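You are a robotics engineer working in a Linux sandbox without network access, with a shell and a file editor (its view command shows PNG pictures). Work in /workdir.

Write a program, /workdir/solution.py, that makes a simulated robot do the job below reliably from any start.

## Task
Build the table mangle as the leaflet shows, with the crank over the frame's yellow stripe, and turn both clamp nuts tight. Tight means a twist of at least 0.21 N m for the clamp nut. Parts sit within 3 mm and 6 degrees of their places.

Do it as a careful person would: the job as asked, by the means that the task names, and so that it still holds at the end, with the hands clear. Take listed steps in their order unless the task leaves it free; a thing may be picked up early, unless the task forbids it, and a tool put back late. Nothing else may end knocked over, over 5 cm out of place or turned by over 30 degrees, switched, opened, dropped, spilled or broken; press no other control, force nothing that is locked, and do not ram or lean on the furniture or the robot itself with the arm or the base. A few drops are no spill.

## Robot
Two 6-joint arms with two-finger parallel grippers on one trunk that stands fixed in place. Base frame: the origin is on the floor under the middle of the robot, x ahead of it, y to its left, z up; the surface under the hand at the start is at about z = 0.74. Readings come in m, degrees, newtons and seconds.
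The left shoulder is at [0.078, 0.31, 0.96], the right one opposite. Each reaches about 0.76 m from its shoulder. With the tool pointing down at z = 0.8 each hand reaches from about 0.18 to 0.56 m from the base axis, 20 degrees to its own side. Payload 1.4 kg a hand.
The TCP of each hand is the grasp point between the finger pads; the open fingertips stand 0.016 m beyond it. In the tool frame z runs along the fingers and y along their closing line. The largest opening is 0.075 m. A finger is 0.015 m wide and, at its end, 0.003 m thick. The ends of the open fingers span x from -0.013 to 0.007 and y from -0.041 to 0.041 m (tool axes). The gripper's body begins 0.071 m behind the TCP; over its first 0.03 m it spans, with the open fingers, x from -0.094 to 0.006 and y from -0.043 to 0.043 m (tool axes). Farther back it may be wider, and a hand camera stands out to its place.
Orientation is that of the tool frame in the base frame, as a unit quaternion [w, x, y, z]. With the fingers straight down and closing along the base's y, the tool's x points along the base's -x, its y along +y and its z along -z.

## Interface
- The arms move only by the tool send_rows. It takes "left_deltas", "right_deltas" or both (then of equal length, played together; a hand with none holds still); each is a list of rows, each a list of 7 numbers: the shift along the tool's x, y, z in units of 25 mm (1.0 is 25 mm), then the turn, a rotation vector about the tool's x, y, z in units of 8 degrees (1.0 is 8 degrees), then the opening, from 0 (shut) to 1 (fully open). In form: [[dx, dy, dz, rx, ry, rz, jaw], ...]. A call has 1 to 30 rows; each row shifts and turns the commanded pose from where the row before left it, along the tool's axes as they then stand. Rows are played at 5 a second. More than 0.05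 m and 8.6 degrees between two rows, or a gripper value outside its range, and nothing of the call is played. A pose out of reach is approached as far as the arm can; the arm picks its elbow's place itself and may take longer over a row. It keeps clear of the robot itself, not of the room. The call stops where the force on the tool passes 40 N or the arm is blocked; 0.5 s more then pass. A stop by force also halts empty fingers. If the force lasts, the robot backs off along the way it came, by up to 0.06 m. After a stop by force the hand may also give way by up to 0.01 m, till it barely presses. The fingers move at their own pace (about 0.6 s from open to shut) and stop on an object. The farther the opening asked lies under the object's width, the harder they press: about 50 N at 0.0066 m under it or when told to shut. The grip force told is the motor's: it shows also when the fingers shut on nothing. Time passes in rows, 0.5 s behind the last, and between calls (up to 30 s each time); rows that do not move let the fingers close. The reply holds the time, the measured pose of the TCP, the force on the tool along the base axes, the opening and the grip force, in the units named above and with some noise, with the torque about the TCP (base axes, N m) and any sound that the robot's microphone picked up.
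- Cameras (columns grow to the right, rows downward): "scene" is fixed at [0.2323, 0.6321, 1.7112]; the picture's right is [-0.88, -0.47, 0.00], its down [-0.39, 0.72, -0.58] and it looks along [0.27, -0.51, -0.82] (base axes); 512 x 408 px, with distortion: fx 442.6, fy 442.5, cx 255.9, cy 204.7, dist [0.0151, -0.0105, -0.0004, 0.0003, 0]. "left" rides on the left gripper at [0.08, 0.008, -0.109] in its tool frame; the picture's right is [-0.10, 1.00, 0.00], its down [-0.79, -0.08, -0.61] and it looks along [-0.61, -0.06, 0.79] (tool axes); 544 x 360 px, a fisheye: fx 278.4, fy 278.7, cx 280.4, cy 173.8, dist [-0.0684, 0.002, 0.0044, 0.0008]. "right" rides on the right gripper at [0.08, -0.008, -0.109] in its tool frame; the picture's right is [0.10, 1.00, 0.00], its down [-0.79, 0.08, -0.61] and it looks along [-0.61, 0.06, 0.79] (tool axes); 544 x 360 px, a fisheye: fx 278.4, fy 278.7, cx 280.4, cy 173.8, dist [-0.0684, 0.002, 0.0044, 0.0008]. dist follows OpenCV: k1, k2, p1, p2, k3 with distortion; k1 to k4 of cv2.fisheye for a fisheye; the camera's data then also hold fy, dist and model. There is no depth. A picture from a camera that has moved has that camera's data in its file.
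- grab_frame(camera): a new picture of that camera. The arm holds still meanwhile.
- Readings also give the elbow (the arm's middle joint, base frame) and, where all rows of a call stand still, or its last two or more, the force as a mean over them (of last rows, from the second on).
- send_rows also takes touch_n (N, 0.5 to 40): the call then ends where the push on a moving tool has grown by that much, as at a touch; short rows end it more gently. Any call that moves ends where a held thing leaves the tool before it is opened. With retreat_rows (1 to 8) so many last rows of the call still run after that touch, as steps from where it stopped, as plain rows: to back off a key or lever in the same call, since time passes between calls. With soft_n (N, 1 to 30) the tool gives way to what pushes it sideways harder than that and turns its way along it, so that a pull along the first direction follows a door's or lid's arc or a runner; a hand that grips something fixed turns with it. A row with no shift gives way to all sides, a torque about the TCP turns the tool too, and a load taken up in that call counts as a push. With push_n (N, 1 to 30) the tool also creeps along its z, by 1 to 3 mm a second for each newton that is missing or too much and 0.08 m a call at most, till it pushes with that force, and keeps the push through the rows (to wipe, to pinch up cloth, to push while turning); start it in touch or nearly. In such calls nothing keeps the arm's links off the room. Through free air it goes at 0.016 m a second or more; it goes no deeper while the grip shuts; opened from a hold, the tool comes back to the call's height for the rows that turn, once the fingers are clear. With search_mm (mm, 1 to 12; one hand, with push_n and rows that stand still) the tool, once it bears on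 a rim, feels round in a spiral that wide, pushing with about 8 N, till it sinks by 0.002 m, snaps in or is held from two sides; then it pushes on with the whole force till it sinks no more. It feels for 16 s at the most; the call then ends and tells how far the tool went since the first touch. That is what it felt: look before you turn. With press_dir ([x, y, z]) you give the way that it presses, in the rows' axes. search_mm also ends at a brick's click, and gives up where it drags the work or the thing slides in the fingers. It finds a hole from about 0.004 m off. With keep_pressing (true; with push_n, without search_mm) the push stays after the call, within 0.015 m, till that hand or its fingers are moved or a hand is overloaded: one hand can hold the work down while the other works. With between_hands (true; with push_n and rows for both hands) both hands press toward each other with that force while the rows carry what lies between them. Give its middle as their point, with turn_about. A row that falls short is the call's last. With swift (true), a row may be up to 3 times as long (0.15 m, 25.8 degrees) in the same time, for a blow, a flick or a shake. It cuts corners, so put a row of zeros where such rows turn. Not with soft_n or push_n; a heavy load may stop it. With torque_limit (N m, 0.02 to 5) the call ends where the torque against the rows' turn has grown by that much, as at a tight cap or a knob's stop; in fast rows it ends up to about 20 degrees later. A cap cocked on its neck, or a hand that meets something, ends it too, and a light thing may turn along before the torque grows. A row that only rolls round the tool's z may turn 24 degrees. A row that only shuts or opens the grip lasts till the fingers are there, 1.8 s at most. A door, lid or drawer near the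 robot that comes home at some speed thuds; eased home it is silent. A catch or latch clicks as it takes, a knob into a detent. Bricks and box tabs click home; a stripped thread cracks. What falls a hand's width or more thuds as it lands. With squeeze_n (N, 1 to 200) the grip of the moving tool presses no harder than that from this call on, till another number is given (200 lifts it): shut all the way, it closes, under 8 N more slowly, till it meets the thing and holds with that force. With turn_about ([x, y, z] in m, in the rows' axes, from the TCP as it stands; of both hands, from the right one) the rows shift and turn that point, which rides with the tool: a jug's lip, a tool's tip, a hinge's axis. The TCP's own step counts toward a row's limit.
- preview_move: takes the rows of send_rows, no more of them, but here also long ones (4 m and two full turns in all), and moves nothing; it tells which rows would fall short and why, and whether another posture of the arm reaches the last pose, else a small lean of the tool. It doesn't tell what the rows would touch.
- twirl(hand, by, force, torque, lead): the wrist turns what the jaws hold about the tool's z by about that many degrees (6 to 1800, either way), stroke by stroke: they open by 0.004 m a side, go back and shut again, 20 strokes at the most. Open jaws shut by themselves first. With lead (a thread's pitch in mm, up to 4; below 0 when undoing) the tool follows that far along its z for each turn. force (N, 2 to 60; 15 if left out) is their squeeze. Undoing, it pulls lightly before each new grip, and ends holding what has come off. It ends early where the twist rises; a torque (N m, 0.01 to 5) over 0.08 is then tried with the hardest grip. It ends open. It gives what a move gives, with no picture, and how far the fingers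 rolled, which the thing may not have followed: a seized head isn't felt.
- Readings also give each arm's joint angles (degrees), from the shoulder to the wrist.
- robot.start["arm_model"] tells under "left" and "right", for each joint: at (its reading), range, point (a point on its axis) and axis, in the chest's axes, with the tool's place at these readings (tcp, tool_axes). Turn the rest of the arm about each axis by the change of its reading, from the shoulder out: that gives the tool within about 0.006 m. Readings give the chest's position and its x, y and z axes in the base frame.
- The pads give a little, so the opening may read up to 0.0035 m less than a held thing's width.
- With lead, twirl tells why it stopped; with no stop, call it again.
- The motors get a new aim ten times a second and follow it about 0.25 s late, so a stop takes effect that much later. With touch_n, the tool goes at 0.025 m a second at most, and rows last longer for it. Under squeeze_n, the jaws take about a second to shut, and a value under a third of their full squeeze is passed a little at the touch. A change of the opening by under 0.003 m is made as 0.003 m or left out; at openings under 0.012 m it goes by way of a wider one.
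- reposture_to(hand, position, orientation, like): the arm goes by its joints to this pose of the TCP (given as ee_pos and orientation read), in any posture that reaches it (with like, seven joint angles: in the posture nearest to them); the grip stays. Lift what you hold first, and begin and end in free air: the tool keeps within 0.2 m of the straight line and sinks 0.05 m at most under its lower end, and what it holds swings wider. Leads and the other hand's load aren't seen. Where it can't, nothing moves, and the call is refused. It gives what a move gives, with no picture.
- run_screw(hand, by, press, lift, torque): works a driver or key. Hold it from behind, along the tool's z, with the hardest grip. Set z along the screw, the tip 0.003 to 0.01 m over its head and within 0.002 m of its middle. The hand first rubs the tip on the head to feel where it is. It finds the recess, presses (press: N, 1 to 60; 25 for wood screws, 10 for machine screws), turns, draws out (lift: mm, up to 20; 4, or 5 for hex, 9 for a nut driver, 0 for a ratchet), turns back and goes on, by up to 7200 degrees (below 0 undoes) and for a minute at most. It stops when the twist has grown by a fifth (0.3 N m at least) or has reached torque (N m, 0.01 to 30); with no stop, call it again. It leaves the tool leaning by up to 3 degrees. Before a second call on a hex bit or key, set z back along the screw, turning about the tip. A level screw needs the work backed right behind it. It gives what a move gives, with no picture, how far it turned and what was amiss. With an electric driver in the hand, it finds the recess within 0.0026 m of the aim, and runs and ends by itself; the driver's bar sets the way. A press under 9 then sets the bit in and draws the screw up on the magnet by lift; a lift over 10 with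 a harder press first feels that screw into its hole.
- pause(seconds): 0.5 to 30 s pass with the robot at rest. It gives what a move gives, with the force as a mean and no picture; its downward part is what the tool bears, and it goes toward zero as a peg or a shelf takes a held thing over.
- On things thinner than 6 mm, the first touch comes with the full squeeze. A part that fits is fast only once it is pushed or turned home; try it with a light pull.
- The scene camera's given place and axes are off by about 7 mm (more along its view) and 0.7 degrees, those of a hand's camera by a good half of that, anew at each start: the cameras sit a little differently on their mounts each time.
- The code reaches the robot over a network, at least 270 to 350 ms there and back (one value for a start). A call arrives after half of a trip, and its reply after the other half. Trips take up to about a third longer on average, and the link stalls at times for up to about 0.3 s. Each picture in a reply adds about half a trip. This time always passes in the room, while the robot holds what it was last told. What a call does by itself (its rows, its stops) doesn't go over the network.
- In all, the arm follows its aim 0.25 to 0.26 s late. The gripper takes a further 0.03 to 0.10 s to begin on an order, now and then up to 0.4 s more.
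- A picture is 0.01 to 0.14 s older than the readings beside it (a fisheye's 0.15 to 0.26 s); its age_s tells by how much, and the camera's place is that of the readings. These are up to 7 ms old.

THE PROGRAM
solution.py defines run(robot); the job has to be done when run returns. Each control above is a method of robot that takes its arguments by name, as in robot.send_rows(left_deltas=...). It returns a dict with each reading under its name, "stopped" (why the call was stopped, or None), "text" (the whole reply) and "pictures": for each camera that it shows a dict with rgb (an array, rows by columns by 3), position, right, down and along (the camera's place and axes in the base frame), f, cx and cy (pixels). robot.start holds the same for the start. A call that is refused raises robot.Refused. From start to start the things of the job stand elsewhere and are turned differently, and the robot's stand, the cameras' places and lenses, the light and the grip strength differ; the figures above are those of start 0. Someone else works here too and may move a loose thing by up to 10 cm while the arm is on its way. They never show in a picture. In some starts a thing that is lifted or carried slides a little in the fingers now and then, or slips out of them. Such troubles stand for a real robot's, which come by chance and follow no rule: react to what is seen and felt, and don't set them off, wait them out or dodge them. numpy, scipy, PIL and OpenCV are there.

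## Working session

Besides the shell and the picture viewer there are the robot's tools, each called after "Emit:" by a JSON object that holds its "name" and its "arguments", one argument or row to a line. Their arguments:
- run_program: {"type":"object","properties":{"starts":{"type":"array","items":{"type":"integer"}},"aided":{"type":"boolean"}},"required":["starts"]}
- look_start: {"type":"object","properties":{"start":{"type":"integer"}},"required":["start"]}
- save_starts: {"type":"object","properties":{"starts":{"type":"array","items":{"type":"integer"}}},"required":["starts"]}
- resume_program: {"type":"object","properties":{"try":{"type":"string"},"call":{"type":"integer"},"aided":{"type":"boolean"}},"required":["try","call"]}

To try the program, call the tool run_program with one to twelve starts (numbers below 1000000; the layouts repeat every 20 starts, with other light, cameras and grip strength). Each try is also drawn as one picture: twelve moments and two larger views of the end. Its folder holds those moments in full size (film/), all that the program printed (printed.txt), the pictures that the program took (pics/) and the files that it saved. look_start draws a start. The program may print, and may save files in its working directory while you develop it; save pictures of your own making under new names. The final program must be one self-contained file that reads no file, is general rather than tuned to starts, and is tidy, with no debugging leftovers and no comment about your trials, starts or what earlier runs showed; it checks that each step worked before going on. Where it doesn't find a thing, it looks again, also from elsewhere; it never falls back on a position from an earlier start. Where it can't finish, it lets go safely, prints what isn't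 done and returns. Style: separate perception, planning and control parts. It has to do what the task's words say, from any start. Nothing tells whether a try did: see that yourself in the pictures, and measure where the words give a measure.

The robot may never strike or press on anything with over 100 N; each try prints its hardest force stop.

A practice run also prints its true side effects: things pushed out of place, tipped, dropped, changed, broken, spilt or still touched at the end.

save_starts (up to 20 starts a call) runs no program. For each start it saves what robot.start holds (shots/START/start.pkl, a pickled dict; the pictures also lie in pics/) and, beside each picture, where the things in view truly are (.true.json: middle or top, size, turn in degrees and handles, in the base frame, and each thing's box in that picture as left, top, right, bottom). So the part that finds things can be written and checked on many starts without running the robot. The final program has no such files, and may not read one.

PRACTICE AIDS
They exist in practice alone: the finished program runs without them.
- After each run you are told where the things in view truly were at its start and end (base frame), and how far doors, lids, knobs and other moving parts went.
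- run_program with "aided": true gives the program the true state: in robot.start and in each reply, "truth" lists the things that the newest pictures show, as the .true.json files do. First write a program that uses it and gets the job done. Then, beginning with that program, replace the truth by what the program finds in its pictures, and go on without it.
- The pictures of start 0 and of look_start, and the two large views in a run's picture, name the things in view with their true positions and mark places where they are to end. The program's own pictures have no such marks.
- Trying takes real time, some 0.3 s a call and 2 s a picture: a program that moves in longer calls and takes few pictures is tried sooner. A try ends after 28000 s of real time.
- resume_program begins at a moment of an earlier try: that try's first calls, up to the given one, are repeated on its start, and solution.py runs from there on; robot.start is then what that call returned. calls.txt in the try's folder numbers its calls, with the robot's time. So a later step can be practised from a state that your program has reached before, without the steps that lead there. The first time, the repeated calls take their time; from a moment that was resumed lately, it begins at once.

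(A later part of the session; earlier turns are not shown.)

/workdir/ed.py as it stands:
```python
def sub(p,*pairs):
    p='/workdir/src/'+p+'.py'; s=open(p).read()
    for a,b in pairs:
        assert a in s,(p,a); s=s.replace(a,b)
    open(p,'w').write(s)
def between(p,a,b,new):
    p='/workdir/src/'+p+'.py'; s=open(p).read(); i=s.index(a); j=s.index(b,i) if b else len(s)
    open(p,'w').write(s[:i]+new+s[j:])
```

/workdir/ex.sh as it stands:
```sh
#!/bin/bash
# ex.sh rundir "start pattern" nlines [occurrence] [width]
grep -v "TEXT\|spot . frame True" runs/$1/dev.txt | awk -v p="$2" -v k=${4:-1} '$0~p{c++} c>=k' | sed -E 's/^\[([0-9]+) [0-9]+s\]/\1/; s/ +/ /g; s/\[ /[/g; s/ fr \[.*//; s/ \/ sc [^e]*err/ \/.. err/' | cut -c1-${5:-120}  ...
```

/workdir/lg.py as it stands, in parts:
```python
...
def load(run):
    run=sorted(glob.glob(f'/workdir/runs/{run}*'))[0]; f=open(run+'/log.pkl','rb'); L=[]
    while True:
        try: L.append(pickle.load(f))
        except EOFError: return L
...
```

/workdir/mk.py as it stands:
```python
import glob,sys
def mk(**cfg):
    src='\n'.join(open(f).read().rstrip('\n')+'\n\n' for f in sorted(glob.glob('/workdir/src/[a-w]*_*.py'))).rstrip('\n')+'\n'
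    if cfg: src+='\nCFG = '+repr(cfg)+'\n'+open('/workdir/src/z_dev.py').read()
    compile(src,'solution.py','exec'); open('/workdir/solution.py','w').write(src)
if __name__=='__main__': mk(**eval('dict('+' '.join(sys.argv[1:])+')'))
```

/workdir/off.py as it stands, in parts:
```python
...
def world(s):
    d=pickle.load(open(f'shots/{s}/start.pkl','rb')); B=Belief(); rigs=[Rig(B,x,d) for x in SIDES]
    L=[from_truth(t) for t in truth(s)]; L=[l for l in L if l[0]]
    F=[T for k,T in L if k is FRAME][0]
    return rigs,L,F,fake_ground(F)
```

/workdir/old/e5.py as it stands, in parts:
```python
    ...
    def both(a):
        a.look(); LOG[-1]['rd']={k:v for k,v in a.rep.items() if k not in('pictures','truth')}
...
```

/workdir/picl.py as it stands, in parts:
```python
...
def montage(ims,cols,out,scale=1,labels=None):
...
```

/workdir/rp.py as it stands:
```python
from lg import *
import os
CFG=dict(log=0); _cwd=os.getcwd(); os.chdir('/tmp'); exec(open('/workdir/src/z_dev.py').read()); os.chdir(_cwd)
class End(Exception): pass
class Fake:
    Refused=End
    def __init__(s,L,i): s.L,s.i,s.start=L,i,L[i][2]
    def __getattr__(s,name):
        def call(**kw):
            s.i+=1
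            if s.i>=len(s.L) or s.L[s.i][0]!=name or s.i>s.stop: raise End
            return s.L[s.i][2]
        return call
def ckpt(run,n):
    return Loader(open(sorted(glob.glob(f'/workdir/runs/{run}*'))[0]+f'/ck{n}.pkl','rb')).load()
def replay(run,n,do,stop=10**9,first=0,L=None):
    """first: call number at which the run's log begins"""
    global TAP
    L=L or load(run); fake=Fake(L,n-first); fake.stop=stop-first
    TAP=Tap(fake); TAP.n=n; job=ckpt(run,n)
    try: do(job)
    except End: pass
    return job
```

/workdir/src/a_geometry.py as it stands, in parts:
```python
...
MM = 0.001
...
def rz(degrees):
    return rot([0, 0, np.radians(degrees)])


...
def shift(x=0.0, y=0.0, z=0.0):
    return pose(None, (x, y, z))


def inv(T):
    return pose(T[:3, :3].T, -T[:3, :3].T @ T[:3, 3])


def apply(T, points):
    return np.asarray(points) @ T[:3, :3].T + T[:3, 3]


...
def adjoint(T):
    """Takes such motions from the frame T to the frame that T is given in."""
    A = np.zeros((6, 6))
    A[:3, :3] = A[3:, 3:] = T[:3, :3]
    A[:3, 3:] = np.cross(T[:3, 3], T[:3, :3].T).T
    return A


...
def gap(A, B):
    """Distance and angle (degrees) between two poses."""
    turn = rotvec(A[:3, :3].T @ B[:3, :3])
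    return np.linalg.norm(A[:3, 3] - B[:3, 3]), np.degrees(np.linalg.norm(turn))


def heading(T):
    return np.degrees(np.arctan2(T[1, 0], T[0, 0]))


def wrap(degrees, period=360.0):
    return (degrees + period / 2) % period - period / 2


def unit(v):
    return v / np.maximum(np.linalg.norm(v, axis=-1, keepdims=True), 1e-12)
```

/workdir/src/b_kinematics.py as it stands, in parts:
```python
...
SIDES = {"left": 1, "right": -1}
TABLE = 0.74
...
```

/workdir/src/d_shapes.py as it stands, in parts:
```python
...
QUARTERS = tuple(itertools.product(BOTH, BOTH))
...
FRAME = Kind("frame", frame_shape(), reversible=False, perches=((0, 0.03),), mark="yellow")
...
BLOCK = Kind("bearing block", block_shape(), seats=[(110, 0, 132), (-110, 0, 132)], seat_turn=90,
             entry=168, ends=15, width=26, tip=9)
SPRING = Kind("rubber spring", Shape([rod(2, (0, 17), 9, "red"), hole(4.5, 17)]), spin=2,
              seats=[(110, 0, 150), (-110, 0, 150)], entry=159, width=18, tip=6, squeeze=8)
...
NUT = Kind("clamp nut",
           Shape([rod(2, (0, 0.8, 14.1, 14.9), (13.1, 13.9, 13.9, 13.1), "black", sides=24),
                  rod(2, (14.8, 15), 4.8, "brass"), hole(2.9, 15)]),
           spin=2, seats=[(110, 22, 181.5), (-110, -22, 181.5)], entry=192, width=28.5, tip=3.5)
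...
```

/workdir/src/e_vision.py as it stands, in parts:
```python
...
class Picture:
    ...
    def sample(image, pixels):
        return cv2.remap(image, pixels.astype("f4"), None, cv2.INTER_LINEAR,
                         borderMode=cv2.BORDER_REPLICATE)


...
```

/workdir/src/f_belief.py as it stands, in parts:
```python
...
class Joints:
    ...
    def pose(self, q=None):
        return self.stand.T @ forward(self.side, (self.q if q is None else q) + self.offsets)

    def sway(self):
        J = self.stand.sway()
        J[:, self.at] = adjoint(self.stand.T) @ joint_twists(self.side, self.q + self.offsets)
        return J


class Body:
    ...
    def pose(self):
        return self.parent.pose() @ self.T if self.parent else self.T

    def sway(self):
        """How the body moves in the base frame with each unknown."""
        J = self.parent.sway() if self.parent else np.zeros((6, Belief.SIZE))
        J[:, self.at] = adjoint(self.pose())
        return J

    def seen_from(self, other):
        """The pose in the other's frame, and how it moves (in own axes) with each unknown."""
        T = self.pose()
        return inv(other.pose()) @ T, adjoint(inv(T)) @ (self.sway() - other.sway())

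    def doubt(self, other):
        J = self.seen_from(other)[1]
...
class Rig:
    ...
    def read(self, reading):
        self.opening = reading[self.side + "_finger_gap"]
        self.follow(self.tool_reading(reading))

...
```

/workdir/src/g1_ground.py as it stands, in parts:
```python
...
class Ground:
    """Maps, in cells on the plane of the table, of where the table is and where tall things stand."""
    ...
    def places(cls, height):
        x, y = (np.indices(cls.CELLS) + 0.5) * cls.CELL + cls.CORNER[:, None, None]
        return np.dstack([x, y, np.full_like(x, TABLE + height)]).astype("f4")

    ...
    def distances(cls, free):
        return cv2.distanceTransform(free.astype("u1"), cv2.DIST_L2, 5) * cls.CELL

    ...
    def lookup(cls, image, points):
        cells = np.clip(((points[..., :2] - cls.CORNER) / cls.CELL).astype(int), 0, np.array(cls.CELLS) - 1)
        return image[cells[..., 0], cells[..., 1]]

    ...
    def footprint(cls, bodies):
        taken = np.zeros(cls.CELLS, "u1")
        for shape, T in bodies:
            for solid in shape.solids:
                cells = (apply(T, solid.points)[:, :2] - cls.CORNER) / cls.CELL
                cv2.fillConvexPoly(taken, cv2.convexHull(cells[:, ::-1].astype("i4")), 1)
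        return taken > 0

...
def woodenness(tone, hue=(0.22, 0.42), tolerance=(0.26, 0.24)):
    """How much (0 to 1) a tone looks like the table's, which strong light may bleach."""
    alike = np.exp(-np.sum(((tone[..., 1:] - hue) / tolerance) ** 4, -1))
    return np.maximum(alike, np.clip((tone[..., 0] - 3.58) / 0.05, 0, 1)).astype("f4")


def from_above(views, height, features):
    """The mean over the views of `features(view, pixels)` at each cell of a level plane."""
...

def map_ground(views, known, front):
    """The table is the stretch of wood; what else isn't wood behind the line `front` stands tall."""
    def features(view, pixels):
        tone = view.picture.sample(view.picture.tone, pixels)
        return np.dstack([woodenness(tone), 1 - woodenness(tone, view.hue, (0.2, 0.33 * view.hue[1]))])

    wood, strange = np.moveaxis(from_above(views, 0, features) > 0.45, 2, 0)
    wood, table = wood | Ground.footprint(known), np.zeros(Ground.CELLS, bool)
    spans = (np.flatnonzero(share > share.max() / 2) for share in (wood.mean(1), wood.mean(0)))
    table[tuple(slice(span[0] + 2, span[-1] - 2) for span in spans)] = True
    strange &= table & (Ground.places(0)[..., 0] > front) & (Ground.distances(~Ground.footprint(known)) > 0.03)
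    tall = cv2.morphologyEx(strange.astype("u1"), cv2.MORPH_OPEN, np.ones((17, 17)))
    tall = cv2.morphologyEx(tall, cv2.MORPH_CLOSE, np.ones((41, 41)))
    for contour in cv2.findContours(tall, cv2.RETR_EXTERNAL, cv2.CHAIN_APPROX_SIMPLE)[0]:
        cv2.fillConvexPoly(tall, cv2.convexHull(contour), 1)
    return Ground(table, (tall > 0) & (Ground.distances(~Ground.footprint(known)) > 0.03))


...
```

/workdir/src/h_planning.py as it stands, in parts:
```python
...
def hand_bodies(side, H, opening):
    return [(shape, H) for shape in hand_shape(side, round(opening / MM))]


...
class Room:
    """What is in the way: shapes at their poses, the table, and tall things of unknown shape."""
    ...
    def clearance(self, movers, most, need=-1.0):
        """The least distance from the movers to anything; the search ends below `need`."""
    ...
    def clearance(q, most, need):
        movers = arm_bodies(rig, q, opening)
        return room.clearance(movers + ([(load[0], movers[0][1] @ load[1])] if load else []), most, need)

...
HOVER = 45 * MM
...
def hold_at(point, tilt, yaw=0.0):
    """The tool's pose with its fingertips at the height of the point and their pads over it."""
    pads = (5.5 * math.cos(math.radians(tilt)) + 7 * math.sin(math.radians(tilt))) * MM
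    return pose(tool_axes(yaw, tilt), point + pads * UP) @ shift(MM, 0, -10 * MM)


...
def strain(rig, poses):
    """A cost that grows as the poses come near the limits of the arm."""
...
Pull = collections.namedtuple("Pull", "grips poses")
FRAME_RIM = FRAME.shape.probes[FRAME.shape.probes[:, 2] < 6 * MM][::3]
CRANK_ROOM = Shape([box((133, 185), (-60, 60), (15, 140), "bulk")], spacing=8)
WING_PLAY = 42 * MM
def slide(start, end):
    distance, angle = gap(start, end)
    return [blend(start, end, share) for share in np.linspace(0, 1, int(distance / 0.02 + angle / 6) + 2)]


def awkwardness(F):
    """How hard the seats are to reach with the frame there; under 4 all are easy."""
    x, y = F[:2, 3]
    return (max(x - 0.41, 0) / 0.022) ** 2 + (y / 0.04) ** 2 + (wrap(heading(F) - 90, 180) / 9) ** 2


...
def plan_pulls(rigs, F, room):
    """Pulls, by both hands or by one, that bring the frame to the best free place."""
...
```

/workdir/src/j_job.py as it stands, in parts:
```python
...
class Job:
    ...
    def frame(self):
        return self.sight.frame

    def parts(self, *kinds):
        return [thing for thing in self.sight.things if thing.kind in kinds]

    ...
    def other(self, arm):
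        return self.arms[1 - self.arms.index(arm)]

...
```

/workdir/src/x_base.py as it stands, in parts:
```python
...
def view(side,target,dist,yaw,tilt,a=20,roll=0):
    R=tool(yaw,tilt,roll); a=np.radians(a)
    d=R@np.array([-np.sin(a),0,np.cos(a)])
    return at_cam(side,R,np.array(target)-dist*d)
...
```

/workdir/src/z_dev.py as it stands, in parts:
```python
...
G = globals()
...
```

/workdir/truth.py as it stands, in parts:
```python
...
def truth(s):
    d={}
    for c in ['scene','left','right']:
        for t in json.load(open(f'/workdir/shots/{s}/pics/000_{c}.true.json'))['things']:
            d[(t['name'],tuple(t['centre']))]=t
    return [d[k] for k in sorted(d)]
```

```bash
cd /workdir && ls sv/ && cat o1.py && cat > k6.py <<'E'
import pickle,numpy as np,cv2
M=pickle.load(open('/tmp/maps.pkl','rb'))
for n,(m,F) in M.items():
    m=m.astype('f4'); X=.1+.0025*(np.arange(320)+.5); Y=-.8+.0025*(np.arange(640)+.5)
    out=[]
    for ch in (0,1):
        w=m[...,ch]>.45
        for prof,ax in ((w.mean(1),X),(w.mean(0),Y)):
            on=prof>prof.max()/2
            ed=np.flatnonzero(np.diff(np.r_[0,on,0]))
            out.append(' '.join(f'{ax[a]:.2f}..{ax[b-1]:.2f}' for a,b in zip(ed[::2],ed[1::2])))
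    print(n,F[:2,3].round(2),' | '.join(out))
E
python k6.py
```

```text
026_start0.pkl
026_start1.pkl
026_start2.pkl
026_start5.pkl
026_start6.pkl
026_start7.pkl
032_start0.pkl
032_start1.pkl
032_start10.pkl
032_start2.pkl
032_start3.pkl
032_start4.pkl
032_start6.pkl
032_start7.pkl
032_start8.pkl
032_start9.pkl
034_start11.pkl
034_start13.pkl
034_start15.pkl
034_start17.pkl
034_start2.pkl
034_start7.pkl
exec(open('rp.py').read())
import sys
QUIET[0]=True
def survey(name,stock=None):
    global TAP
    L=pickle.load(open(f'sv/{name}.pkl','rb')); fake=Fake(L,0); fake.stop=1e9; TAP=Tap(fake); job=Job(TAP); pics=[]; TRUTHS.clear(); TRUTHS.extend(L[0][2]['truth'])
    for i in range(1,len(L)):
        n,kw,r=L[i]
        if n=='send_rows':
            for a in job.arms: a.read(r)
        elif kw['camera']!='scene': fake.i=i-1; pics.append(job.sight.look(job.arms[kw['camera']=='right'],fingers=True))
    return job,pics,L
if __name__=='__main__':
  ims=[]
  for name in sys.argv[1:]:
    job,pics,L=survey(name); truth_stock(job.sight,pics)
    X,Y=np.mgrid[.15:.85:.002,-.75:.75:.002]; P=np.stack([X,Y,X*0+.75],-1); lay=[]
    for p in pics:
        job.sight.place(p); Xc=apply(inv(p.T),P.reshape(-1,3)); px=p.project(Xc); d=np.linalg.norm(Xc,axis=1)
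        ok=p.inside(px)&(d<.75)
        gp=np.mgrid[0:360:4,0:544:4][::-1].reshape(2,-1).T; near=cast(p.own+[(FRAME.shape,inv(p.T)@job.frame.pose())],p.rays(gp))[0].reshape(90,136)
        hid=cv2.dilate((near>0).astype('u1'),np.ones((3,3))); ok&=hid[np.clip(px[:,1]/4,0,89).astype(int),np.clip(px[:,0]/4,0,135).astype(int)]==0
        c=p.sample(p.rgb,px.reshape(*X.shape,2)); ok=ok.reshape(X.shape); m=np.median(c[ok&(X>.3)&(X<.65)&(abs(Y)<.5)],0); c=c/m*[200,160,110]; c[~ok]=np.nan; lay.append(c)
    im=np.nan_to_num(np.nanmedian(lay,0)); ims.append(np.clip(im,0,255).astype('u1')[::-1,::-1])
  montage(ims,2,'v/a.png',1.2,labels=sys.argv[1:])
032_start0 [0.55 0.06] 0.28..0.90 | -0.66..-0.19 -0.16..-0.03 -0.00..0.02 0.19..0.72 | 0.29..0.90 | -0.66..-0.19 -0.16..-0.06 0.19..0.72
032_start1 [0.64 0.04] 0.33..0.90 | -0.62..-0.08 -0.08..-0.08 0.16..0.28 0.30..0.36 0.36..0.73 | 0.33..0.90 | -0.62..-0.08 0.16..0.27 0.30..0.35 0.36..0.72
032_start10 [0.59 0.01] 0.15..0.15 0.28..0.90 | -0.68..-0.25 -0.25..-0.25 -0.24..-0.23 -0.21..-0.10 -0.06..-0.05 0.06..0.07 0.10..0.68 | 0.28..0.51 0.52..0.53 0.54..0.54 0.55..0.90 | -0.68..-0.31 -0.28..-0.25 -0.20..-0.11 0.11..0.68
032_start2 [ 0.6  -0.08] 0.33..0.90 | -0.73..-0.49 -0.49..-0.06 -0.04..-0.04 -0.02..0.63 | 0.34..0.64 0.66..0.90 | -0.73..-0.49 -0.49..-0.47 -0.44..-0.44 -0.43..-0.32 -0.31..-0.31 -0.31..-0.06 -0.02..-0.02 -0.01..0.63
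032_start3 [0.59 0.05] 0.34..0.90 | -0.63..-0.41 -0.39..-0.08 0.10..0.12 0.13..0.15 0.19..0.27 0.29..0.44 0.46..0.56 0.57..0.57 0.59..0.72 | 0.34..0.54 0.55..0.55 0.61..0.90 | -0.63..-0.41 -0.35..-0.32 -0.31..-0.31 -0.30..-0.08 0.10..0.12 0.13..0.15 0.19..0.25 0.29..0.44 0.46..0.56 0.57..0.57 0.57..0.58 0.59..0.72
032_start4 [ 0.53 -0.04] 0.24..0.90 | -0.73..-0.29 -0.25..-0.17 -0.12..-0.10 -0.09..-0.08 -0.08..-0.02 -0.00..0.02 0.02..0.05 0.06..0.07 0.09..0.63 | 0.24..0.46 0.50..0.50 0.52..0.52 0.53..0.53 0.54..0.90 | -0.73..-0.32 -0.25..-0.17 -0.12..-0.10 -0.09..-0.09 -0.07..-0.02 0.10..0.63
032_start6 [0.57 0.07] 0.28..0.90 | -0.65..-0.37 -0.36..-0.30 -0.28..-0.20 -0.16..-0.07 0.02..0.02 0.20..0.30 0.33..0.73 | 0.29..0.90 | -0.65..-0.37 -0.36..-0.30 -0.28..-0.20 -0.15..-0.07 0.20..0.28 0.33..0.39 0.39..0.73
032_start7 [ 0.59 -0.05] 0.14..0.16 0.21..0.90 | -0.73..-0.50 -0.49..0.65 | 0.24..0.90 | -0.73..-0.36 -0.35..-0.33 -0.33..-0.33 -0.27..-0.17 -0.08..-0.06 0.06..0.63
032_start8 [0.48 0.  ] 0.14..0.15 0.19..0.88 | -0.68..-0.10 -0.06..-0.04 0.05..0.05 0.11..0.23 0.25..0.69 | 0.19..0.48 0.48..0.49 0.50..0.78 0.82..0.87 | -0.67..-0.12 0.15..0.19 0.19..0.22 0.26..0.69
032_start9 [ 0.53 -0.09] 0.24..0.54 0.55..0.90 | -0.78..-0.19 -0.11..-0.03 0.04..0.12 0.15..0.19 0.22..0.58 | 0.24..0.51 0.53..0.53 0.57..0.90 | -0.78..-0.36 -0.35..-0.19 -0.09..-0.07 -0.07..-0.06 -0.05..-0.04 0.04..0.11 0.15..0.18 0.19..0.19 0.22..0.58
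034_start11 [ 0.55 -0.05] 0.24..0.90 | -0.73..-0.33 -0.31..-0.14 0.07..0.63 | 0.24..0.53 0.53..0.53 0.55..0.90 | -0.73..-0.34 -0.31..-0.17 0.07..0.63
034_start13 [0.55 0.07] 0.28..0.90 | -0.65..-0.41 -0.40..-0.24 -0.24..-0.23 -0.23..-0.22 -0.22..-0.07 0.01..0.05 0.06..0.09 0.14..0.30 0.32..0.73 | 0.28..0.51 0.53..0.54 0.54..0.90 | -0.64..-0.41 -0.40..-0.40 -0.38..-0.34 -0.30..-0.26 -0.25..-0.25 -0.20..-0.07 0.16..0.16 0.21..0.26 0.32..0.36 0.39..0.73
034_start15 [0.51 0.11] 0.14..0.16 0.18..0.18 0.19..0.90 | -0.54..0.05 0.09..0.13 0.15..0.17 0.17..0.80 | 0.15..0.15 0.24..0.82 0.87..0.90 | -0.53..0.04 0.19..0.35 0.40..0.40 0.41..0.41 0.42..0.42 0.42..0.43 0.47..0.80
034_start17 [ 0.63 -0.07] 0.33..0.90 | -0.73..-0.18 -0.12..-0.10 -0.09..-0.03 0.01..0.05 0.06..0.06 0.07..0.21 0.24..0.63 | 0.33..0.56 0.63..0.90 | -0.73..-0.47 -0.45..-0.17 -0.14..-0.02 -0.01..0.20 0.23..0.63
034_start2 [ 0.61 -0.08] 0.33..0.90 | -0.74..-0.50 -0.49..-0.49 -0.48..-0.32 -0.32..-0.07 -0.02..0.63 | 0.34..0.65 0.66..0.90 | -0.73..-0.47 -0.43..-0.32 -0.31..-0.07 -0.04..-0.04 -0.02..0.63
034_start7 [ 0.59 -0.05] 0.14..0.15 0.21..0.90 | -0.74..0.65 | 0.24..0.90 | -0.73..-0.36 -0.35..-0.32 -0.31..-0.31 -0.27..-0.17 -0.11..-0.11 -0.09..-0.09 -0.08..-0.06 0.06..0.63
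```

```bash
cd /workdir && ./ex.sh 034_start15 "place_frame" 150 | grep -v "jaws\|turn_to\|let_go\|align" | head -90; ls runs/034_start15 | grep -v "^o" | tr '\n' ' '
```

```text
39 ===== place_frame
39 ===== carry rubber spring right (15, 0, 0) cost 0.4
39 take rubber spring right (15, 0, 0) cost 0.4
43 spot r rubber spring True sc 0.31 n 73 su 3.6 mo [6.1 1.1 0.1 -0. 0. -0. ] /.. err [6.1 5.7 0.7]
43 SETBACK a rubber spring has moved
43 ===== place_frame
43 ===== carry rubber spring left (15, 0, 0) cost 0.6
43 take rubber spring left (15, 0, 0) cost 0.6
47 spot l rubber spring True sc 0.54 n 72 su 3.8 mo [-5.9 -4.8 0.5 -0.1 -0. 0. ] /.. err [1.9 1.9 1.1]
51 spot l rubber spring True sc 0.59 n 64 su 1.0 err [1.9 0.8 0.7]
51 set_down left left (15, 0, 0) cost 0.6
53 spot l rubber spring True sc 0.54 n 63 su 0.5 /.. err [-3.2 -0.6 1.9]
58 spot l rubber spring True sc 0.42 n 77 su 1.4 /.. err [-1.8 -1.4 0.7]
58 ===== carry bearing block left (15, 0, 0) cost 0.9
58 take bearing block left (15, 0, 0) cost 0.9
61 spot l bearing block True sc 0.69 n 98 su 2.7 err [0.9 0.1 0.6]
65 spot l bearing block True sc 0.52 n 98 su 0.7 /.. err [0. 0.5 0.4]
65 set_down left left (15, 0, 0) cost 0.9
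67 spot l bearing block True sc 0.56 n 97 su 0.6 err [1.4 3.3 0.6]
72 spot l bearing block True sc 0.71 n 96 su 0.4 err [3.7 2. -0.5]
72 ===== carry clamp nut right (15, 0, 0) cost 0.6
72 take clamp nut right (15, 0, 0) cost 0.6
76 spot r clamp nut True sc 0.48 n 139 su 0.4 /.. err [-1. -0.1 0.6]
80 spot r clamp nut True sc 0.46 n 118 su 0.8 /.. err [-0.8 -0.1 0.2]
80 set_down right right (15, 0, 0) cost 0.6
82 spot r clamp nut True sc 0.48 n 118 su 0.6 /.. err [-2.4 0.4 2.3]
87 spot r clamp nut True sc 0.46 n 134 su 1.2 /.. err [-0.3 2.3 0.7]
87 ===== carry clamp nut left (15, 0, 0) cost 0.7
87 take clamp nut left (15, 0, 0) cost 0.7
92 spot l clamp nut True sc 0.45 n 136 su 1.4 /.. err [0.3 0.1 0.5]
98 spot l clamp nut True sc 0.40 n 135 su 1.4 /.. err [-0.4 2.6 2.2]
98 set_down left left (15, 0, 0) cost 0.7
101 spot l clamp nut True sc 0.41 n 136 su 1.2 /.. err [0.1 1.2 2.1]
106 spot l clamp nut False sc 0.10 n 139 su 2.1 /.. err [39.8 -359. 733.6]
106 ===== carry bearing block right (15, 0, 0) cost 0.9
106 take bearing block right (15, 0, 0) cost 0.9
110 spot r bearing block True sc 0.60 n 101 su 4.2 mo [-0.2 -4.1 -0.2 0. 0.1 0.1] /.. err [0.8 2. 0.6]
114 spot r bearing block True sc 0.38 n 98 su 0.9 /.. err [0.8 1.7 0.2]
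114 set_down right right (15, 0, 0) cost 0.9
116 spot r bearing block True sc 0.47 n 98 su 3.8 mo [-0.9 -0.1 -0.9 0. 0.1 -0. ] /.. err [-1. 0.4 1.1]
121 spot r bearing block True sc 0.71 n 97 su 0.8 err [0.8 1.1 -0.4]
121 ===== carry rubber spring left (15, 0, 0) cost 0.6
121 take rubber spring left (15, 0, 0) cost 0.6
125 spot l rubber spring True sc 0.43 n 75 su 2.1 /.. err [1.3 -1.6 0.6]
129 spot l rubber spring True sc 0.48 n 63 su 0.6 /.. err [1. -0.3 1. ]
129 set_down left left (15, 0, 0) cost 0.6
131 spot l rubber spring True sc 0.48 n 63 su 0.4 /.. err [1.6 2.8 -0.2]
136 spot l rubber spring True sc 0.50 n 76 su 0.5 /.. err [3.2 1.5 0.6]
136 ===== pull
142 haul
147 check_frame
149 ===== pull
155 haul
160 check_frame
162 ===== pull
167 haul
171 SETBACK the left arm was stopped: out of reach
171 survey
172 SETBACK the left arm was stopped: out of reach
172 survey
193 stock clamp 0.00/0.17,0.13?? LOST
193 NOTE clamp 0.00/0.17,0.13?? LOST
193 close_ups clamp nut
198 close_ups clamp nut
202 stock clamp 0.00/0.14,0.12?? LOST
202 NOTE clamp 0.00/0.14,0.12?? LOST
202 SETBACK not found: clamp nut
202 survey
221 stock clamp 0.00/0.17,0.13?? LOST
221 NOTE clamp 0.00/0.17,0.13?? LOST
221 close_ups clamp nut
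226 close_ups clamp nut
230 stock clamp 0.00/0.15,0.12?? LOST
230 NOTE clamp 0.00/0.15,0.12?? LOST
230 SETBACK not found: clamp nut
230 survey
251 stock clamp 0.00/0.17,0.14?? LOST
251 NOTE clamp 0.00/0.17,0.14?? LOST
251 close_ups clamp nut
256 close_ups clamp nut
261 stock clamp 0.00/0.15,0.14?? LOST
261 NOTE clamp 0.00/0.15,0.14?? LOST
261 SETBACK not found: clamp nut
261 survey
283 stock clamp 0.00/0.19,0.14?? LOST
283 NOTE clamp 0.00/0.19,0.14?? LOST
283 close_ups clamp nut
288 close_ups clamp nut
292 stock clamp 0.85/0.15,0.14 6,1
292 ===== place_frame
calls.txt ck106.pkl ck121.pkl ck136.pkl ck149.pkl ck162.pkl ck292.pkl ck304.pkl ck327.pkl ck352.pkl ck387.pkl ck39.pkl ck422.pkl ck43.pkl ck444.pkl ck468.pkl ck490.pkl ck512.pkl ck535.pkl ck563.pkl ck58.pkl ck607.pkl ck630.pkl ck72.pkl ck87.pkl dev.txt film film.png log.pkl pics printed.txt solution.py 
```

```bash
cd /workdir && ls runs/034_start15/pics | head -5; ls runs/034_start15/film; ls shots/15 shots/15/pics
```

```text
000_left.json
000_left.png
000_right.json
000_right.png
000_scene.json
00_0s.png
01_84s.png
02_145s.png
03_238s.png
04_334s.png
05_520s.png
06_725s.png
07_1060s.png
08_1250s.png
09_1537s.png
10_1798s.png
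11_2193s.png
shots/15:
pics
start.pkl

shots/15/pics:
000_left.json
000_left.png
000_left.true.json
000_right.json
000_right.png
000_right.true.json
000_scene.json
000_scene.png
000_scene.true.json
```

```bash
cd /workdir && cat > m1.py <<'E'
exec(open('rp.py').read())
import sys
run=sys.argv[1]; fs=sorted(glob.glob(f'runs/{run}/film/*.png'))
sel=[int(a) for a in sys.argv[2:]] or range(12)
montage([cv2.imread(fs[i])[...,::-1] for i in sel],min(3,len(sel)),'v/a.png',1.0 if len(sel)<=6 else .7,labels=[fs[i].split('/')[-1] for i in sel])
E
python m1.py 034_start15 0 4 5 8 9 11; python -c "
import cv2;print(cv2.imread('/workdir/v/a.png').shape)"
```

```text
(800, 1920, 3)
```

View /workdir/v/a.png

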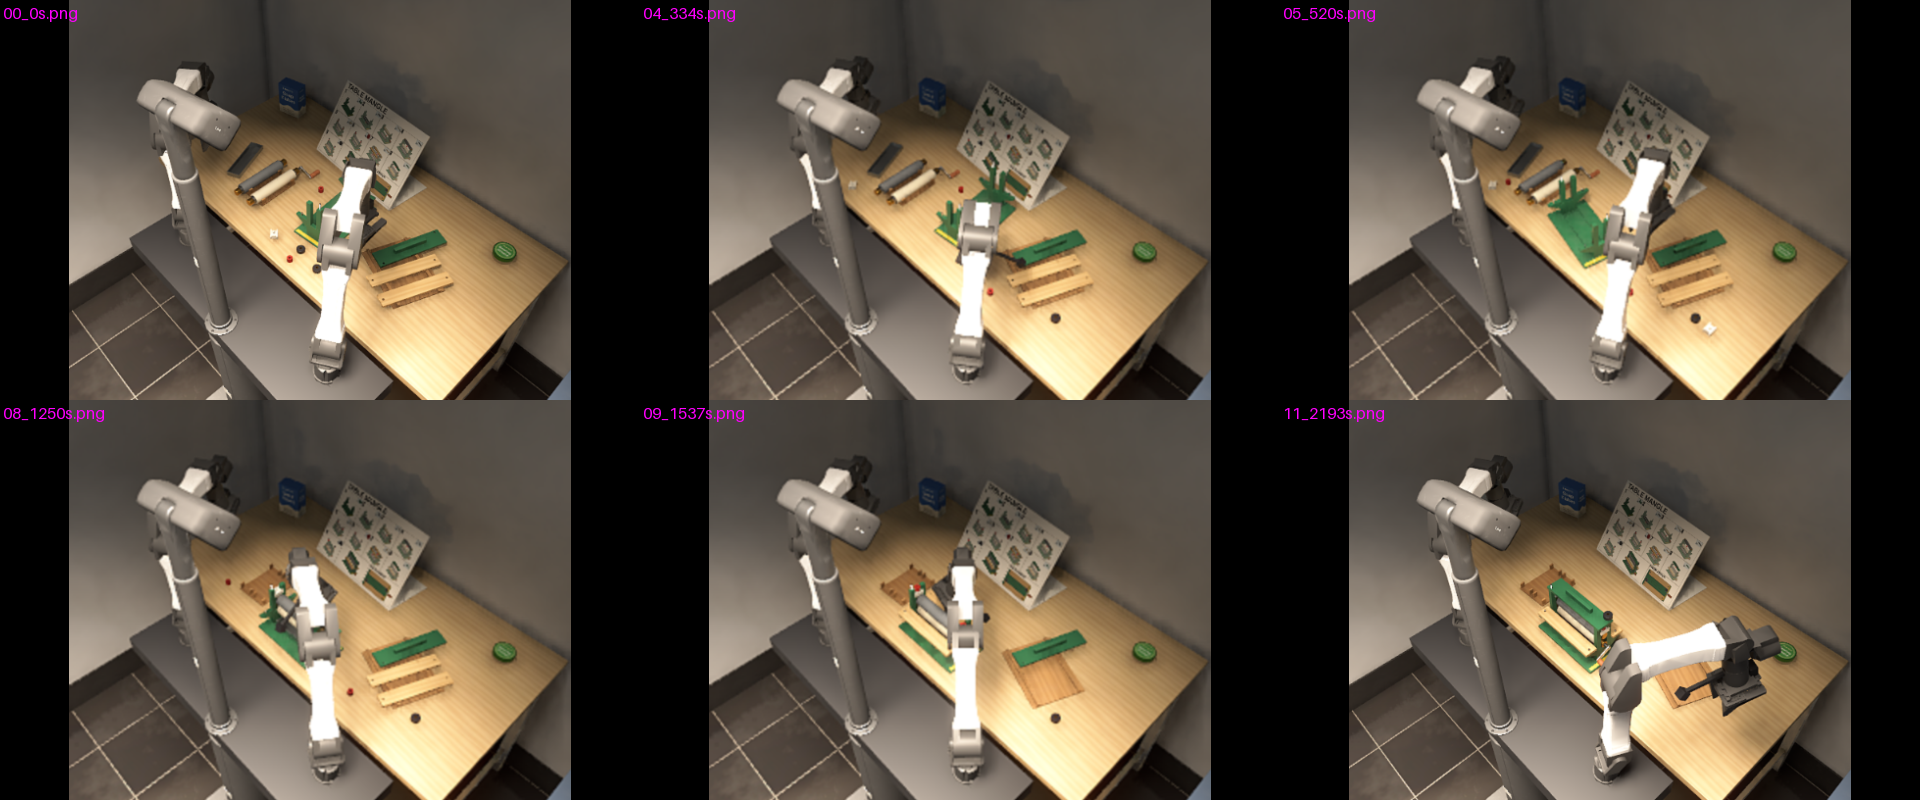

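```bash
cd /workdir && cat ed.py && cat off.py | head -30 && cat > e1.py <<'E'
from ed import *
sub('f_belief',('''        """The pose in the other's frame, and how it moves (in own axes) with each unknown."""
        T = self.pose()
''','''        """The pose in the other's frame, and how it moves (in own axes) with each unknown."""
        T = self.pose()
        if other is None:
            return T, adjoint(inv(T)) @ self.sway()
'''))
between('g1_ground','def map_ground','    strange &= table','''def richest_run(profile):
    """The stretch over which a profile sums up highest, less a margin."""
    sums = np.r_[0, np.cumsum(profile)]
    end = np.argmax(sums - np.minimum.accumulate(sums))
    return slice(np.argmin(sums[:end + 1]) + 2, end - 2)


def map_ground(views, known, front):
    """The table is the stretch of wood; what else isn't wood behind the line `front` stands tall."""
    def features(view, pixels):
        wood = woodenness(view.picture.sample(view.picture.tone, pixels), view.hue, (0.2, 0.33 * view.hue[1]))
        return np.dstack([wood, 1 - wood])

    wood, strange = np.moveaxis(from_above(views, 0, features) > 0.45, 2, 0)
    wood, table = wood | Ground.footprint(known), np.zeros(Ground.CELLS, bool)
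    table[tuple(richest_run(share / share.max() - 0.4) for share in (wood.mean(1), wood.mean(0)))] = True
''')
E
python e1.py; sed -n '/^def map_ground/,/^def stencils/p' src/g1_ground.py; cat > k6.py <<'E'
from off import *
M=pickle.load(open('/tmp/maps.pkl','rb'))
for n,(m,F) in M.items():
    m=m.astype('f4'); X=.1+.0025*(np.arange(320)+.5); Y=-.8+.0025*(np.arange(640)+.5); w=m[...,1]>.45
    a,b=(richest_run(s/s.max()-.4) for s in (w.mean(1),w.mean(0)))
    print(n,F[:2,3]*100,X[a][[0,-1]]*100,Y[b][[0,-1]]*100)
E
python mk.py "do='print(job.build())'"; python k6.py
```

```text
def sub(p,*pairs):
    p='/workdir/src/'+p+'.py'; s=open(p).read()
    for a,b in pairs:
        assert a in s,(p,a); s=s.replace(a,b)
    open(p,'w').write(s)
def between(p,a,b,new):
    p='/workdir/src/'+p+'.py'; s=open(p).read(); i=s.index(a); j=s.index(b,i) if b else len(s)
    open(p,'w').write(s[:i]+new+s[j:])
from lib import *
from truth import truth
KINDS={k.name:k for k in (*STEPS,FRAME,ROLLER_REST,RACK)}; KINDS['mangle frame']=FRAME; KINDS['mangle top bar']=BAR
def from_truth(t):
    k=KINDS.get(t['name']); c=np.array(t['centre'],float); R=rz(t['yaw'])
    if k is None: return None,None
    if k in(RACK,ROLLER_REST): return k,pose(R@rz(90),[*c[:2],.74])
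    if k is CRANK_ROLLER: R=R@rx(-t['tilt']); return k,pose(R,c-R@[.0325,0,-.0196])
    if k is PRESSURE_ROLLER: return k,pose(R,c)
    if k is BLOCK: R=R@rz(90)
    return k,pose(R,c-[0,0,(k.shape.high[2])/2])
def fake_ground(F):
    X,Y=np.mgrid[:Ground.CELLS[0],:Ground.CELLS[1]]*Ground.CELL+Ground.CORNER[:,None,None]; x,y=F[:2,3]
    tall=(X>x+.17)&(abs(Y-y)<.23)
    return Ground((X>x-.28)&(abs(Y-y)<.62)&(X<x+.3)&~tall,tall)
def world(s):
    d=pickle.load(open(f'shots/{s}/start.pkl','rb')); B=Belief(); rigs=[Rig(B,x,d) for x in SIDES]
    L=[from_truth(t) for t in truth(s)]; L=[l for l in L if l[0]]
    F=[T for k,T in L if k is FRAME][0]
    return rigs,L,F,fake_ground(F)
def map_ground(views, known, front):
    """The table is the stretch of wood; what else isn't wood behind the line `front` stands tall."""
    def features(view, pixels):
        wood = woodenness(view.picture.sample(view.picture.tone, pixels), view.hue, (0.2, 0.33 * view.hue[1]))
        return np.dstack([wood, 1 - wood])

    wood, strange = np.moveaxis(from_above(views, 0, features) > 0.45, 2, 0)
    wood, table = wood | Ground.footprint(known), np.zeros(Ground.CELLS, bool)
    table[tuple(richest_run(share / share.max() - 0.4) for share in (wood.mean(1), wood.mean(0)))] = True
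    strange &= table & (Ground.places(0)[..., 0] > front) & (Ground.distances(~Ground.footprint(known)) > 0.03)
    tall = cv2.morphologyEx(strange.astype("u1"), cv2.MORPH_OPEN, np.ones((17, 17)))
    tall = cv2.morphologyEx(tall, cv2.MORPH_CLOSE, np.ones((41, 41)))
    for contour in cv2.findContours(tall, cv2.RETR_EXTERNAL, cv2.CHAIN_APPROX_SIMPLE)[0]:
        cv2.fillConvexPoly(tall, cv2.convexHull(contour), 1)
    return Ground(table, (tall > 0) & (Ground.distances(~Ground.footprint(known)) > 0.03))


def stencils(kind, yaws, paints):
032_start0 [55.1   5.87] [29.12 89.38] [-65.13  71.37]
032_start1 [63.68  4.12] [33.63 89.38] [-61.63  71.88]
032_start10 [59.19  1.03] [28.88 89.38] [-67.88  67.38]
032_start2 [60.19 -8.18] [34.12 89.38] [-72.88  62.13]
032_start3 [59.    5.31] [34.12 89.38] [-62.62  71.88]
032_start4 [52.9  -3.88] [24.13 89.38] [-72.88  62.13]
032_start6 [56.61  6.62] [28.88 89.38] [-64.13  72.12]
032_start7 [59.47 -5.13] [24.38 89.38] [-72.12  62.38]
032_start8 [48.3   0.12] [19.38 87.38] [-66.62  68.38]
032_start9 [53.19 -8.69] [24.38 89.38] [-77.38  57.38]
034_start11 [55.28 -5.48] [24.38 89.38] [-72.38  62.13]
034_start13 [55.11  7.31] [28.88 89.38] [-64.13  72.12]
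034_start15 [50.99 11.47] [24.13 89.38] [-52.63  79.38]
034_start17 [62.69 -6.69] [33.88 89.38] [-72.38  62.13]
034_start2 [60.54 -8.11] [33.88 89.38] [-72.88  62.13]
034_start7 [59.   -5.48] [24.13 89.38] [-72.88  62.38]
```

```bash
cd /workdir && cat truth.py lib.py | head -30; python - <<'E'
from truth import truth
for s in range(20):
    T=truth(s)
    print(s,[(t['name'][:8],[round(x,2) for x in t['centre'][:2]],round(t['yaw'])) for t in T if t['name'] in('mangle frame',) or 'leaf' in t['name'] or 'stand' in t['name']])
print({t['name'] for s in range(20) for t in truth(s)})
E
```

```text
import json
def truth(s):
    d={}
    for c in ['scene','left','right']:
        for t in json.load(open(f'/workdir/shots/{s}/pics/000_{c}.true.json'))['things']:
            d[(t['name'],tuple(t['centre']))]=t
    return [d[k] for k in sorted(d)]
import pickle,time,sys,glob
for f in sorted(glob.glob('/workdir/src/[a-w]*_*.py'))+['/workdir/src/x_params.py']: exec(compile(open(f).read(),f,'exec'))
from picl import *
np.set_printoptions(precision=2,suppress=True,linewidth=170)
def draw(pic,items,s=3,box=None,gamma=.8,others=(),r=12):
    im=(255*(pic.rgb/255)**gamma).astype(np.uint8)
    im=cv2.resize(im,None,fx=s,fy=s,interpolation=cv2.INTER_CUBIC)
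    for k,(shape,T) in enumerate(items):
        o=Outline(pic,shape,T,[x for j,x in enumerate(items) if j!=k]+list(others),every=2)
        for p,c in zip(o.pixels,o.crease): cv2.circle(im,tuple(np.round(((p+.5)*s-.5)*16).astype(int).tolist()),r,(0,255,255) if c else (255,0,255),-1,cv2.LINE_AA,4)
    if box is not None:
        box=np.maximum(np.array(box,int),0); im=im[box[1]*s:box[3]*s,box[0]*s:box[2]*s]
    return im
def around(pic,shape,T,m=10):
    p=pic.project(apply(T,shape.corners)); return np.r_[p.min(0)-m,p.max(0)+m]
def tcp(rd,side):
    q=rd[side+'_orientation']; return pose(Rotation.from_quat([*q[1:],q[0]]).as_matrix(),rd[side+'_ee_pos'])
import inspect
from scipy.spatial import cKDTree
def sample_index(shape):
    rows=[]; base=0
    for s in shape.solids:
        for a,b,_,_ in s.edges:
0 [('mangle f', [0.56, 0.06], -93)]
1 [('mangle f', [0.64, 0.04], -75)]
2 [('mangle f', [0.6, -0.08], -95)]
3 [('mangle f', [0.59, 0.05], -95)]
4 [('mangle f', [0.53, -0.04], -91)]
5 [('mangle f', [0.52, -0.04], -87)]
6 [('mangle f', [0.57, 0.07], -89)]
7 [('mangle f', [0.59, -0.06], -94)]
8 [('mangle f', [0.48, 0.0], 115)]
9 [('mangle f', [0.53, -0.09], -80)]
10 [('mangle f', [0.59, 0.01], -80)]
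11 [('mangle f', [0.55, -0.06], -99)]
12 [('mangle f', [0.5, -0.09], -94)]
13 [('mangle f', [0.56, 0.07], -89)]
14 [('mangle f', [0.55, -0.05], -88)]
15 [('mangle f', [0.51, 0.12], -175)]
16 [('mangle f', [0.55, -0.04], -90)]
17 [('mangle f', [0.63, -0.07], -92)]
18 [('mangle f', [0.63, -0.04], -72)]
19 [('mangle f', [0.57, -0.08], -92)]
{'ribbed board', 'roller rest', 'pressure roller', 'clamp nut', 'mangle frame', 'mangle top bar', 'drip pan', 'crank roller', 'rubber spring', 'bearing block', 'feed board'}
```

```bash
cd /workdir && cat > p3.py <<'E'
exec(open('rp.py').read())
TAP=None
def P(T): return f'({T[0,3]:.3f},{T[1,3]:.3f},{heading(T):.0f})'
for n in (39,136,149,162,292):
    j=ckpt('034_start15',n); t0=time.time()
    room=j.room(j.frame,*j.parts(BLOCK,SPRING,NUT))
    ps=plan_pulls(j.arms,j.frame.pose(),room)
    print(n,P(j.frame.T),'->',*[''.join(r.side[0]+str(np.round(G[:2,3]*100)) for r,G in p.grips.items())+P(p.poses[-1]) for p in ps],f'{time.time()-t0:.1f}s')
j=ckpt('034_start15',39); g=j.sight.ground
im=np.dstack([Ground.footprint([t.body for t in j.sight.things])*255,(g.tall_distance==0)*255,g.table*120]).astype('u1')[::-1,::-1]
cv2.imwrite('v/a.png',cv2.resize(im,None,fx=1.5,fy=1.5))
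E
python p3.py
```

```text
39 (0.512,0.114,-175) -> l[11. -7.](0.502,0.085,-163) l[-11.  -7.](0.397,0.123,-118) l[-11.  -7.](0.367,0.118,-106) l[-11.  -6.](0.397,0.122,-118) 0.5s
136 (0.511,0.113,-175) -> l[11. -7.](0.501,0.085,-163) l[-11.  -7.](0.396,0.122,-118) l[-11.  -7.](0.366,0.118,-106) l[-11.  -6.](0.396,0.122,-118) 0.5s
149 (0.500,0.086,-164) -> l[-11.  -7.](0.396,0.125,-119) l[-11.  -7.](0.366,0.121,-107) l[-11.  -6.](0.397,0.125,-119) l[-11.  -7.](0.366,0.121,-107) 0.5s
162 (0.415,0.148,-115) -> l[-11.  -7.](0.385,0.141,-103) l[-11.  -6.](0.415,0.148,-115) l[-11.  -7.](0.385,0.141,-103) l[-11.  -6.](0.415,0.147,-115) 0.5s
292 (0.391,0.151,-103) -> l[-11.  -6.](0.363,0.140,-91) 0.3s
```

View /workdir/v/a.png

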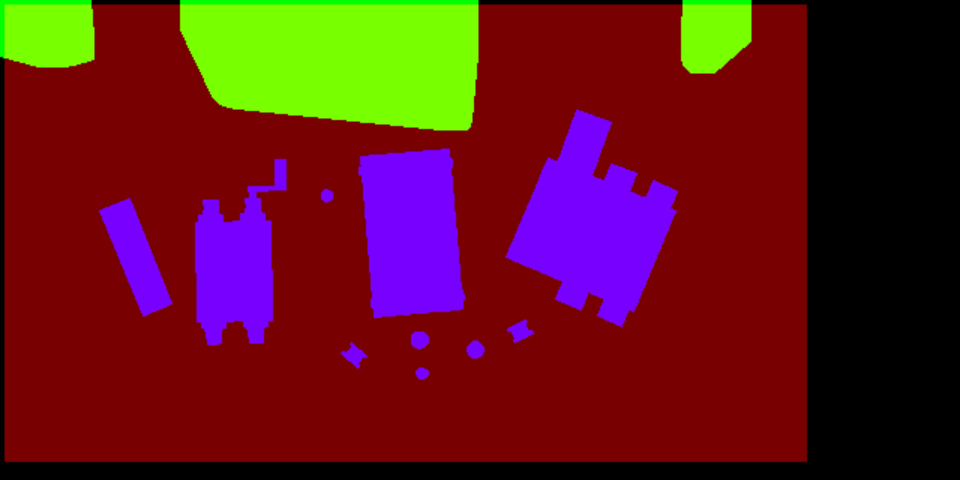

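```bash
cd /workdir && cat > e1.py <<'E'
from ed import *
between('h_planning','def awkwardness',None,'''def awkwardness(F):
    """How hard the seats are to reach with the frame there; under 4 all are easy."""
    x, y = F[:2, 3]
    return ((x - 0.41) / 0.022) ** 2 + (y / 0.04) ** 2 + (wrap(heading(F) - 90, 180) / 9) ** 2


def effort(start, end):
    distance, angle = gap(start, end)
    return 1 + 8 * distance + angle / 40


def hauling_cost(rig, G, poses, room):
    """The strain on an arm that keeps the grip G on the frame through the poses."""
    cost = strain(rig, [shift(z=HOVER) @ F @ G for F in (poses[0], poses[-1])] + [F @ G for F in poses])
    if cost < math.inf:
        beyond = shift(*0.025 * unit((poses[-1] @ G - poses[0] @ G)[:3, 3])) @ poses[-1]
        movers = [body for F in (*poses[::2], beyond) for body in hand_bodies(rig.side, F @ G, WING_PLAY)]
        if room.clearance(movers, 0.011, 0.01) >= 0.01:
            return cost
    return math.inf


def wing_grip(rig, end, side, poses, room):
    """The best grip on a wing that this arm can keep through the poses, or None."""
    ways = []
    for tilt in (45, 35, 55):
        G = hold_at(np.array([end * 110, side * 58, 62]) * MM, tilt, -90 * side)
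        ways.append((hauling_cost(rig, G, poses, room) + abs(tilt - 45) / 20, G))
    cost, G = min(ways, key=lambda way: way[0])
    return G if cost < math.inf else None


def two_handed(rigs, poses, room):
    """A pull with a hand on each of the near wings, or None."""
    left_end, near = np.sign(poses[-1][1, 0]), -np.sign(poses[-1][0, 1])
    grips = {rig: wing_grip(rig, SIDES[rig.side] * left_end, near, poses, room) for rig in rigs}
    return None if any(G is None for G in grips.values()) else Pull(grips, poses)


def pivots(rigs, start, room, fits):
    """The pulls by which one hand on a wing turns the frame about its far foot."""
    for rig, (end, side), angle in itertools.product(rigs, QUARTERS, (45, -45, 28, -28, 14, -14)):
        foot = shift(*-0.145 * unit(np.array([110 * end, 70 * side])))
        poses = [start @ foot @ pose(rz(a)) @ inv(foot) for a in np.linspace(0, angle, 8)]
        G = wing_grip(rig, end, side, poses, room) if fits(poses) else None
        if G is not None:
            yield Pull({rig: G}, poses)


def plan_pulls(rigs, F, room):
    """Pulls that bring the frame to the best free place: some by one hand, and a last one by both."""
    spare = room.ground.spare(room.obstacles)
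    clear = Ground.distances(~Ground.footprint(room.obstacles))

    def fits(poses):
        spares = [Ground.lookup(spare, apply(T, FRAME_RIM)).min() for T in poses]
        return min(spares[1:]) >= min(spares[0], 0.012)

    def drawback(T):
        crowded = max(0, 0.03 - Ground.lookup(clear, apply(T, np.vstack([FRAME_RIM, CRANK_ROOM.probes]))).min())
        return awkwardness(T) + (crowded / 0.018) ** 2

    def prospects(start):
        return sorted(((cost + effort(start, T), T) for cost, T in goals), key=lambda goal: goal[0])

    goals = [pose(rz(square + turn), (x, y, TABLE)) for square in (90, -90) for turn in (0, 7, -7, 14, -14)
             for x in np.arange(0.425, 0.6, 0.01) for y in np.arange(-0.15, 0.151, 0.015)]
    goals = sorted(((drawback(T), T) for T in goals if Ground.lookup(spare, apply(T, FRAME_RIM)).min() >= 0.012),
                   key=lambda goal: goal[0])[:300]
    least, plan, beam = drawback(F), [], [(0, F, [])]
    for _ in range(6 if goals else 0):
        branches = []
        for spent, start, pulls in beam:
            open_goals = (goal for goal in prospects(start) if spent + goal[0] < least and fits(slide(start, goal[1])))
            for cost, goal in itertools.islice(open_goals, 6):
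                pull = spent + cost < least and two_handed(rigs, slide(start, goal), room)
                if pull:
                    least, plan = spent + cost, pulls + [pull]
            if spent + prospects(start)[0][0] < least - 2:
                for pull in pivots(rigs, start, room, fits):
                    end = pull.poses[-1]
                    branches.append((spent + effort(start, end), end, pulls + [pull]))
        for spent, end, pulls in branches:
            if spent + drawback(end) < least:
                least, plan = spent + drawback(end), pulls
        beam = []
        for branch in sorted(branches, key=lambda branch: 0.5 * branch[0] + prospects(branch[1])[0][0]):
            if len(beam) < 10 and all(effort(branch[1], other[1]) > 1.25 for other in beam):
                beam.append(branch)
    return plan
''')
E
python e1.py && cat > p3.py <<'E'
from off import *
import sys
def P(T): return f'({T[0,3]:.3f},{T[1,3]:.3f},{heading(T):.0f})'
FRONT={0:.29,1:.335,10:.29,2:.34,3:.34,4:.24,6:.29,7:.24,8:.19,9:.24,11:.24,13:.29,15:.24,17:.34}
for st in map(int,sys.argv[1:]):
    rigs,L,F,g=world(st); t0=time.time()
    X,Y=np.moveaxis(Ground.places(0)[...,:2],2,0); x,y=F[:2,3]; tall=(X>x+.17)&(abs(Y-y)<.23)
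    g=Ground((X>FRONT.get(st,x-.27))&(abs(Y-y)<.62),tall)
    room=Room(g,[(k.shape,T) for k,T in L if k is not FRAME and not k.small])
    ps=plan_pulls(rigs,F,room)
    print(st,P(F),'->',*[''.join(r.side[0] for r,G in p.grips.items())+P(p.poses[-1]) for p in ps],f'{time.time()-t0:.1f}s aw {awkwardness(ps[-1].poses[-1] if ps else F):.1f}')
    if len(ps)>1:
        ps=plan_pulls(rigs,ps[0].poses[-1],room); print('    then',*[''.join(r.side[0] for r,G in p.grips.items())+P(p.poses[-1]) for p in ps])
E
python p3.py $(seq 0 19)
```

```text
0 (0.555,0.059,-93) -> lr(0.425,0.045,-90) 0.2s aw 1.7
1 (0.637,0.041,-75) -> lr(0.425,0.030,-90) 0.2s aw 1.0
2 (0.602,-0.082,-95) -> lr(0.425,-0.000,-90) 0.2s aw 0.5
3 (0.590,0.053,-95) -> lr(0.425,0.015,-90) 0.2s aw 0.6
4 (0.529,-0.039,-91) -> lr(0.425,-0.000,-90) 0.2s aw 0.5
5 (0.516,-0.036,-87) -> lr(0.425,-0.000,-90) 0.2s aw 0.5
6 (0.566,0.066,-89) -> lr(0.425,0.060,-90) 0.2s aw 2.7
7 (0.590,-0.055,-94) -> lr(0.425,-0.015,-90) 0.2s aw 0.6
8 (0.483,0.002,115) -> lr(0.425,-0.000,90) 0.2s aw 0.5
9 (0.532,-0.087,-80) -> lr(0.425,-0.045,-90) 0.2s aw 1.7
10 (0.592,0.010,-80) -> lr(0.425,0.015,-90) 0.2s aw 0.6
11 (0.553,-0.055,-99) -> lr(0.425,-0.000,-90) 0.2s aw 0.5
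12 (0.501,-0.086,-94) -> lr(0.425,-0.045,-90) 0.2s aw 1.7
13 (0.558,0.070,-89) -> lr(0.425,0.030,-90) 0.2s aw 1.0
14 (0.549,-0.046,-88) -> lr(0.425,-0.000,-90) 0.2s aw 0.5
15 (0.510,0.115,-175) -> r(0.482,0.179,157) lr(0.425,0.105,90) 0.4s aw 7.4
    then lr(0.425,0.105,90)
16 (0.545,-0.040,-90) -> lr(0.425,0.015,-90) 0.2s aw 0.6
17 (0.627,-0.067,-92) -> lr(0.425,-0.000,-90) 0.2s aw 0.5
18 (0.630,-0.041,-72) -> lr(0.445,-0.000,-90) 0.2s aw 2.5
19 (0.567,-0.079,-92) -> lr(0.425,-0.045,-90) 0.2s aw 1.7
```

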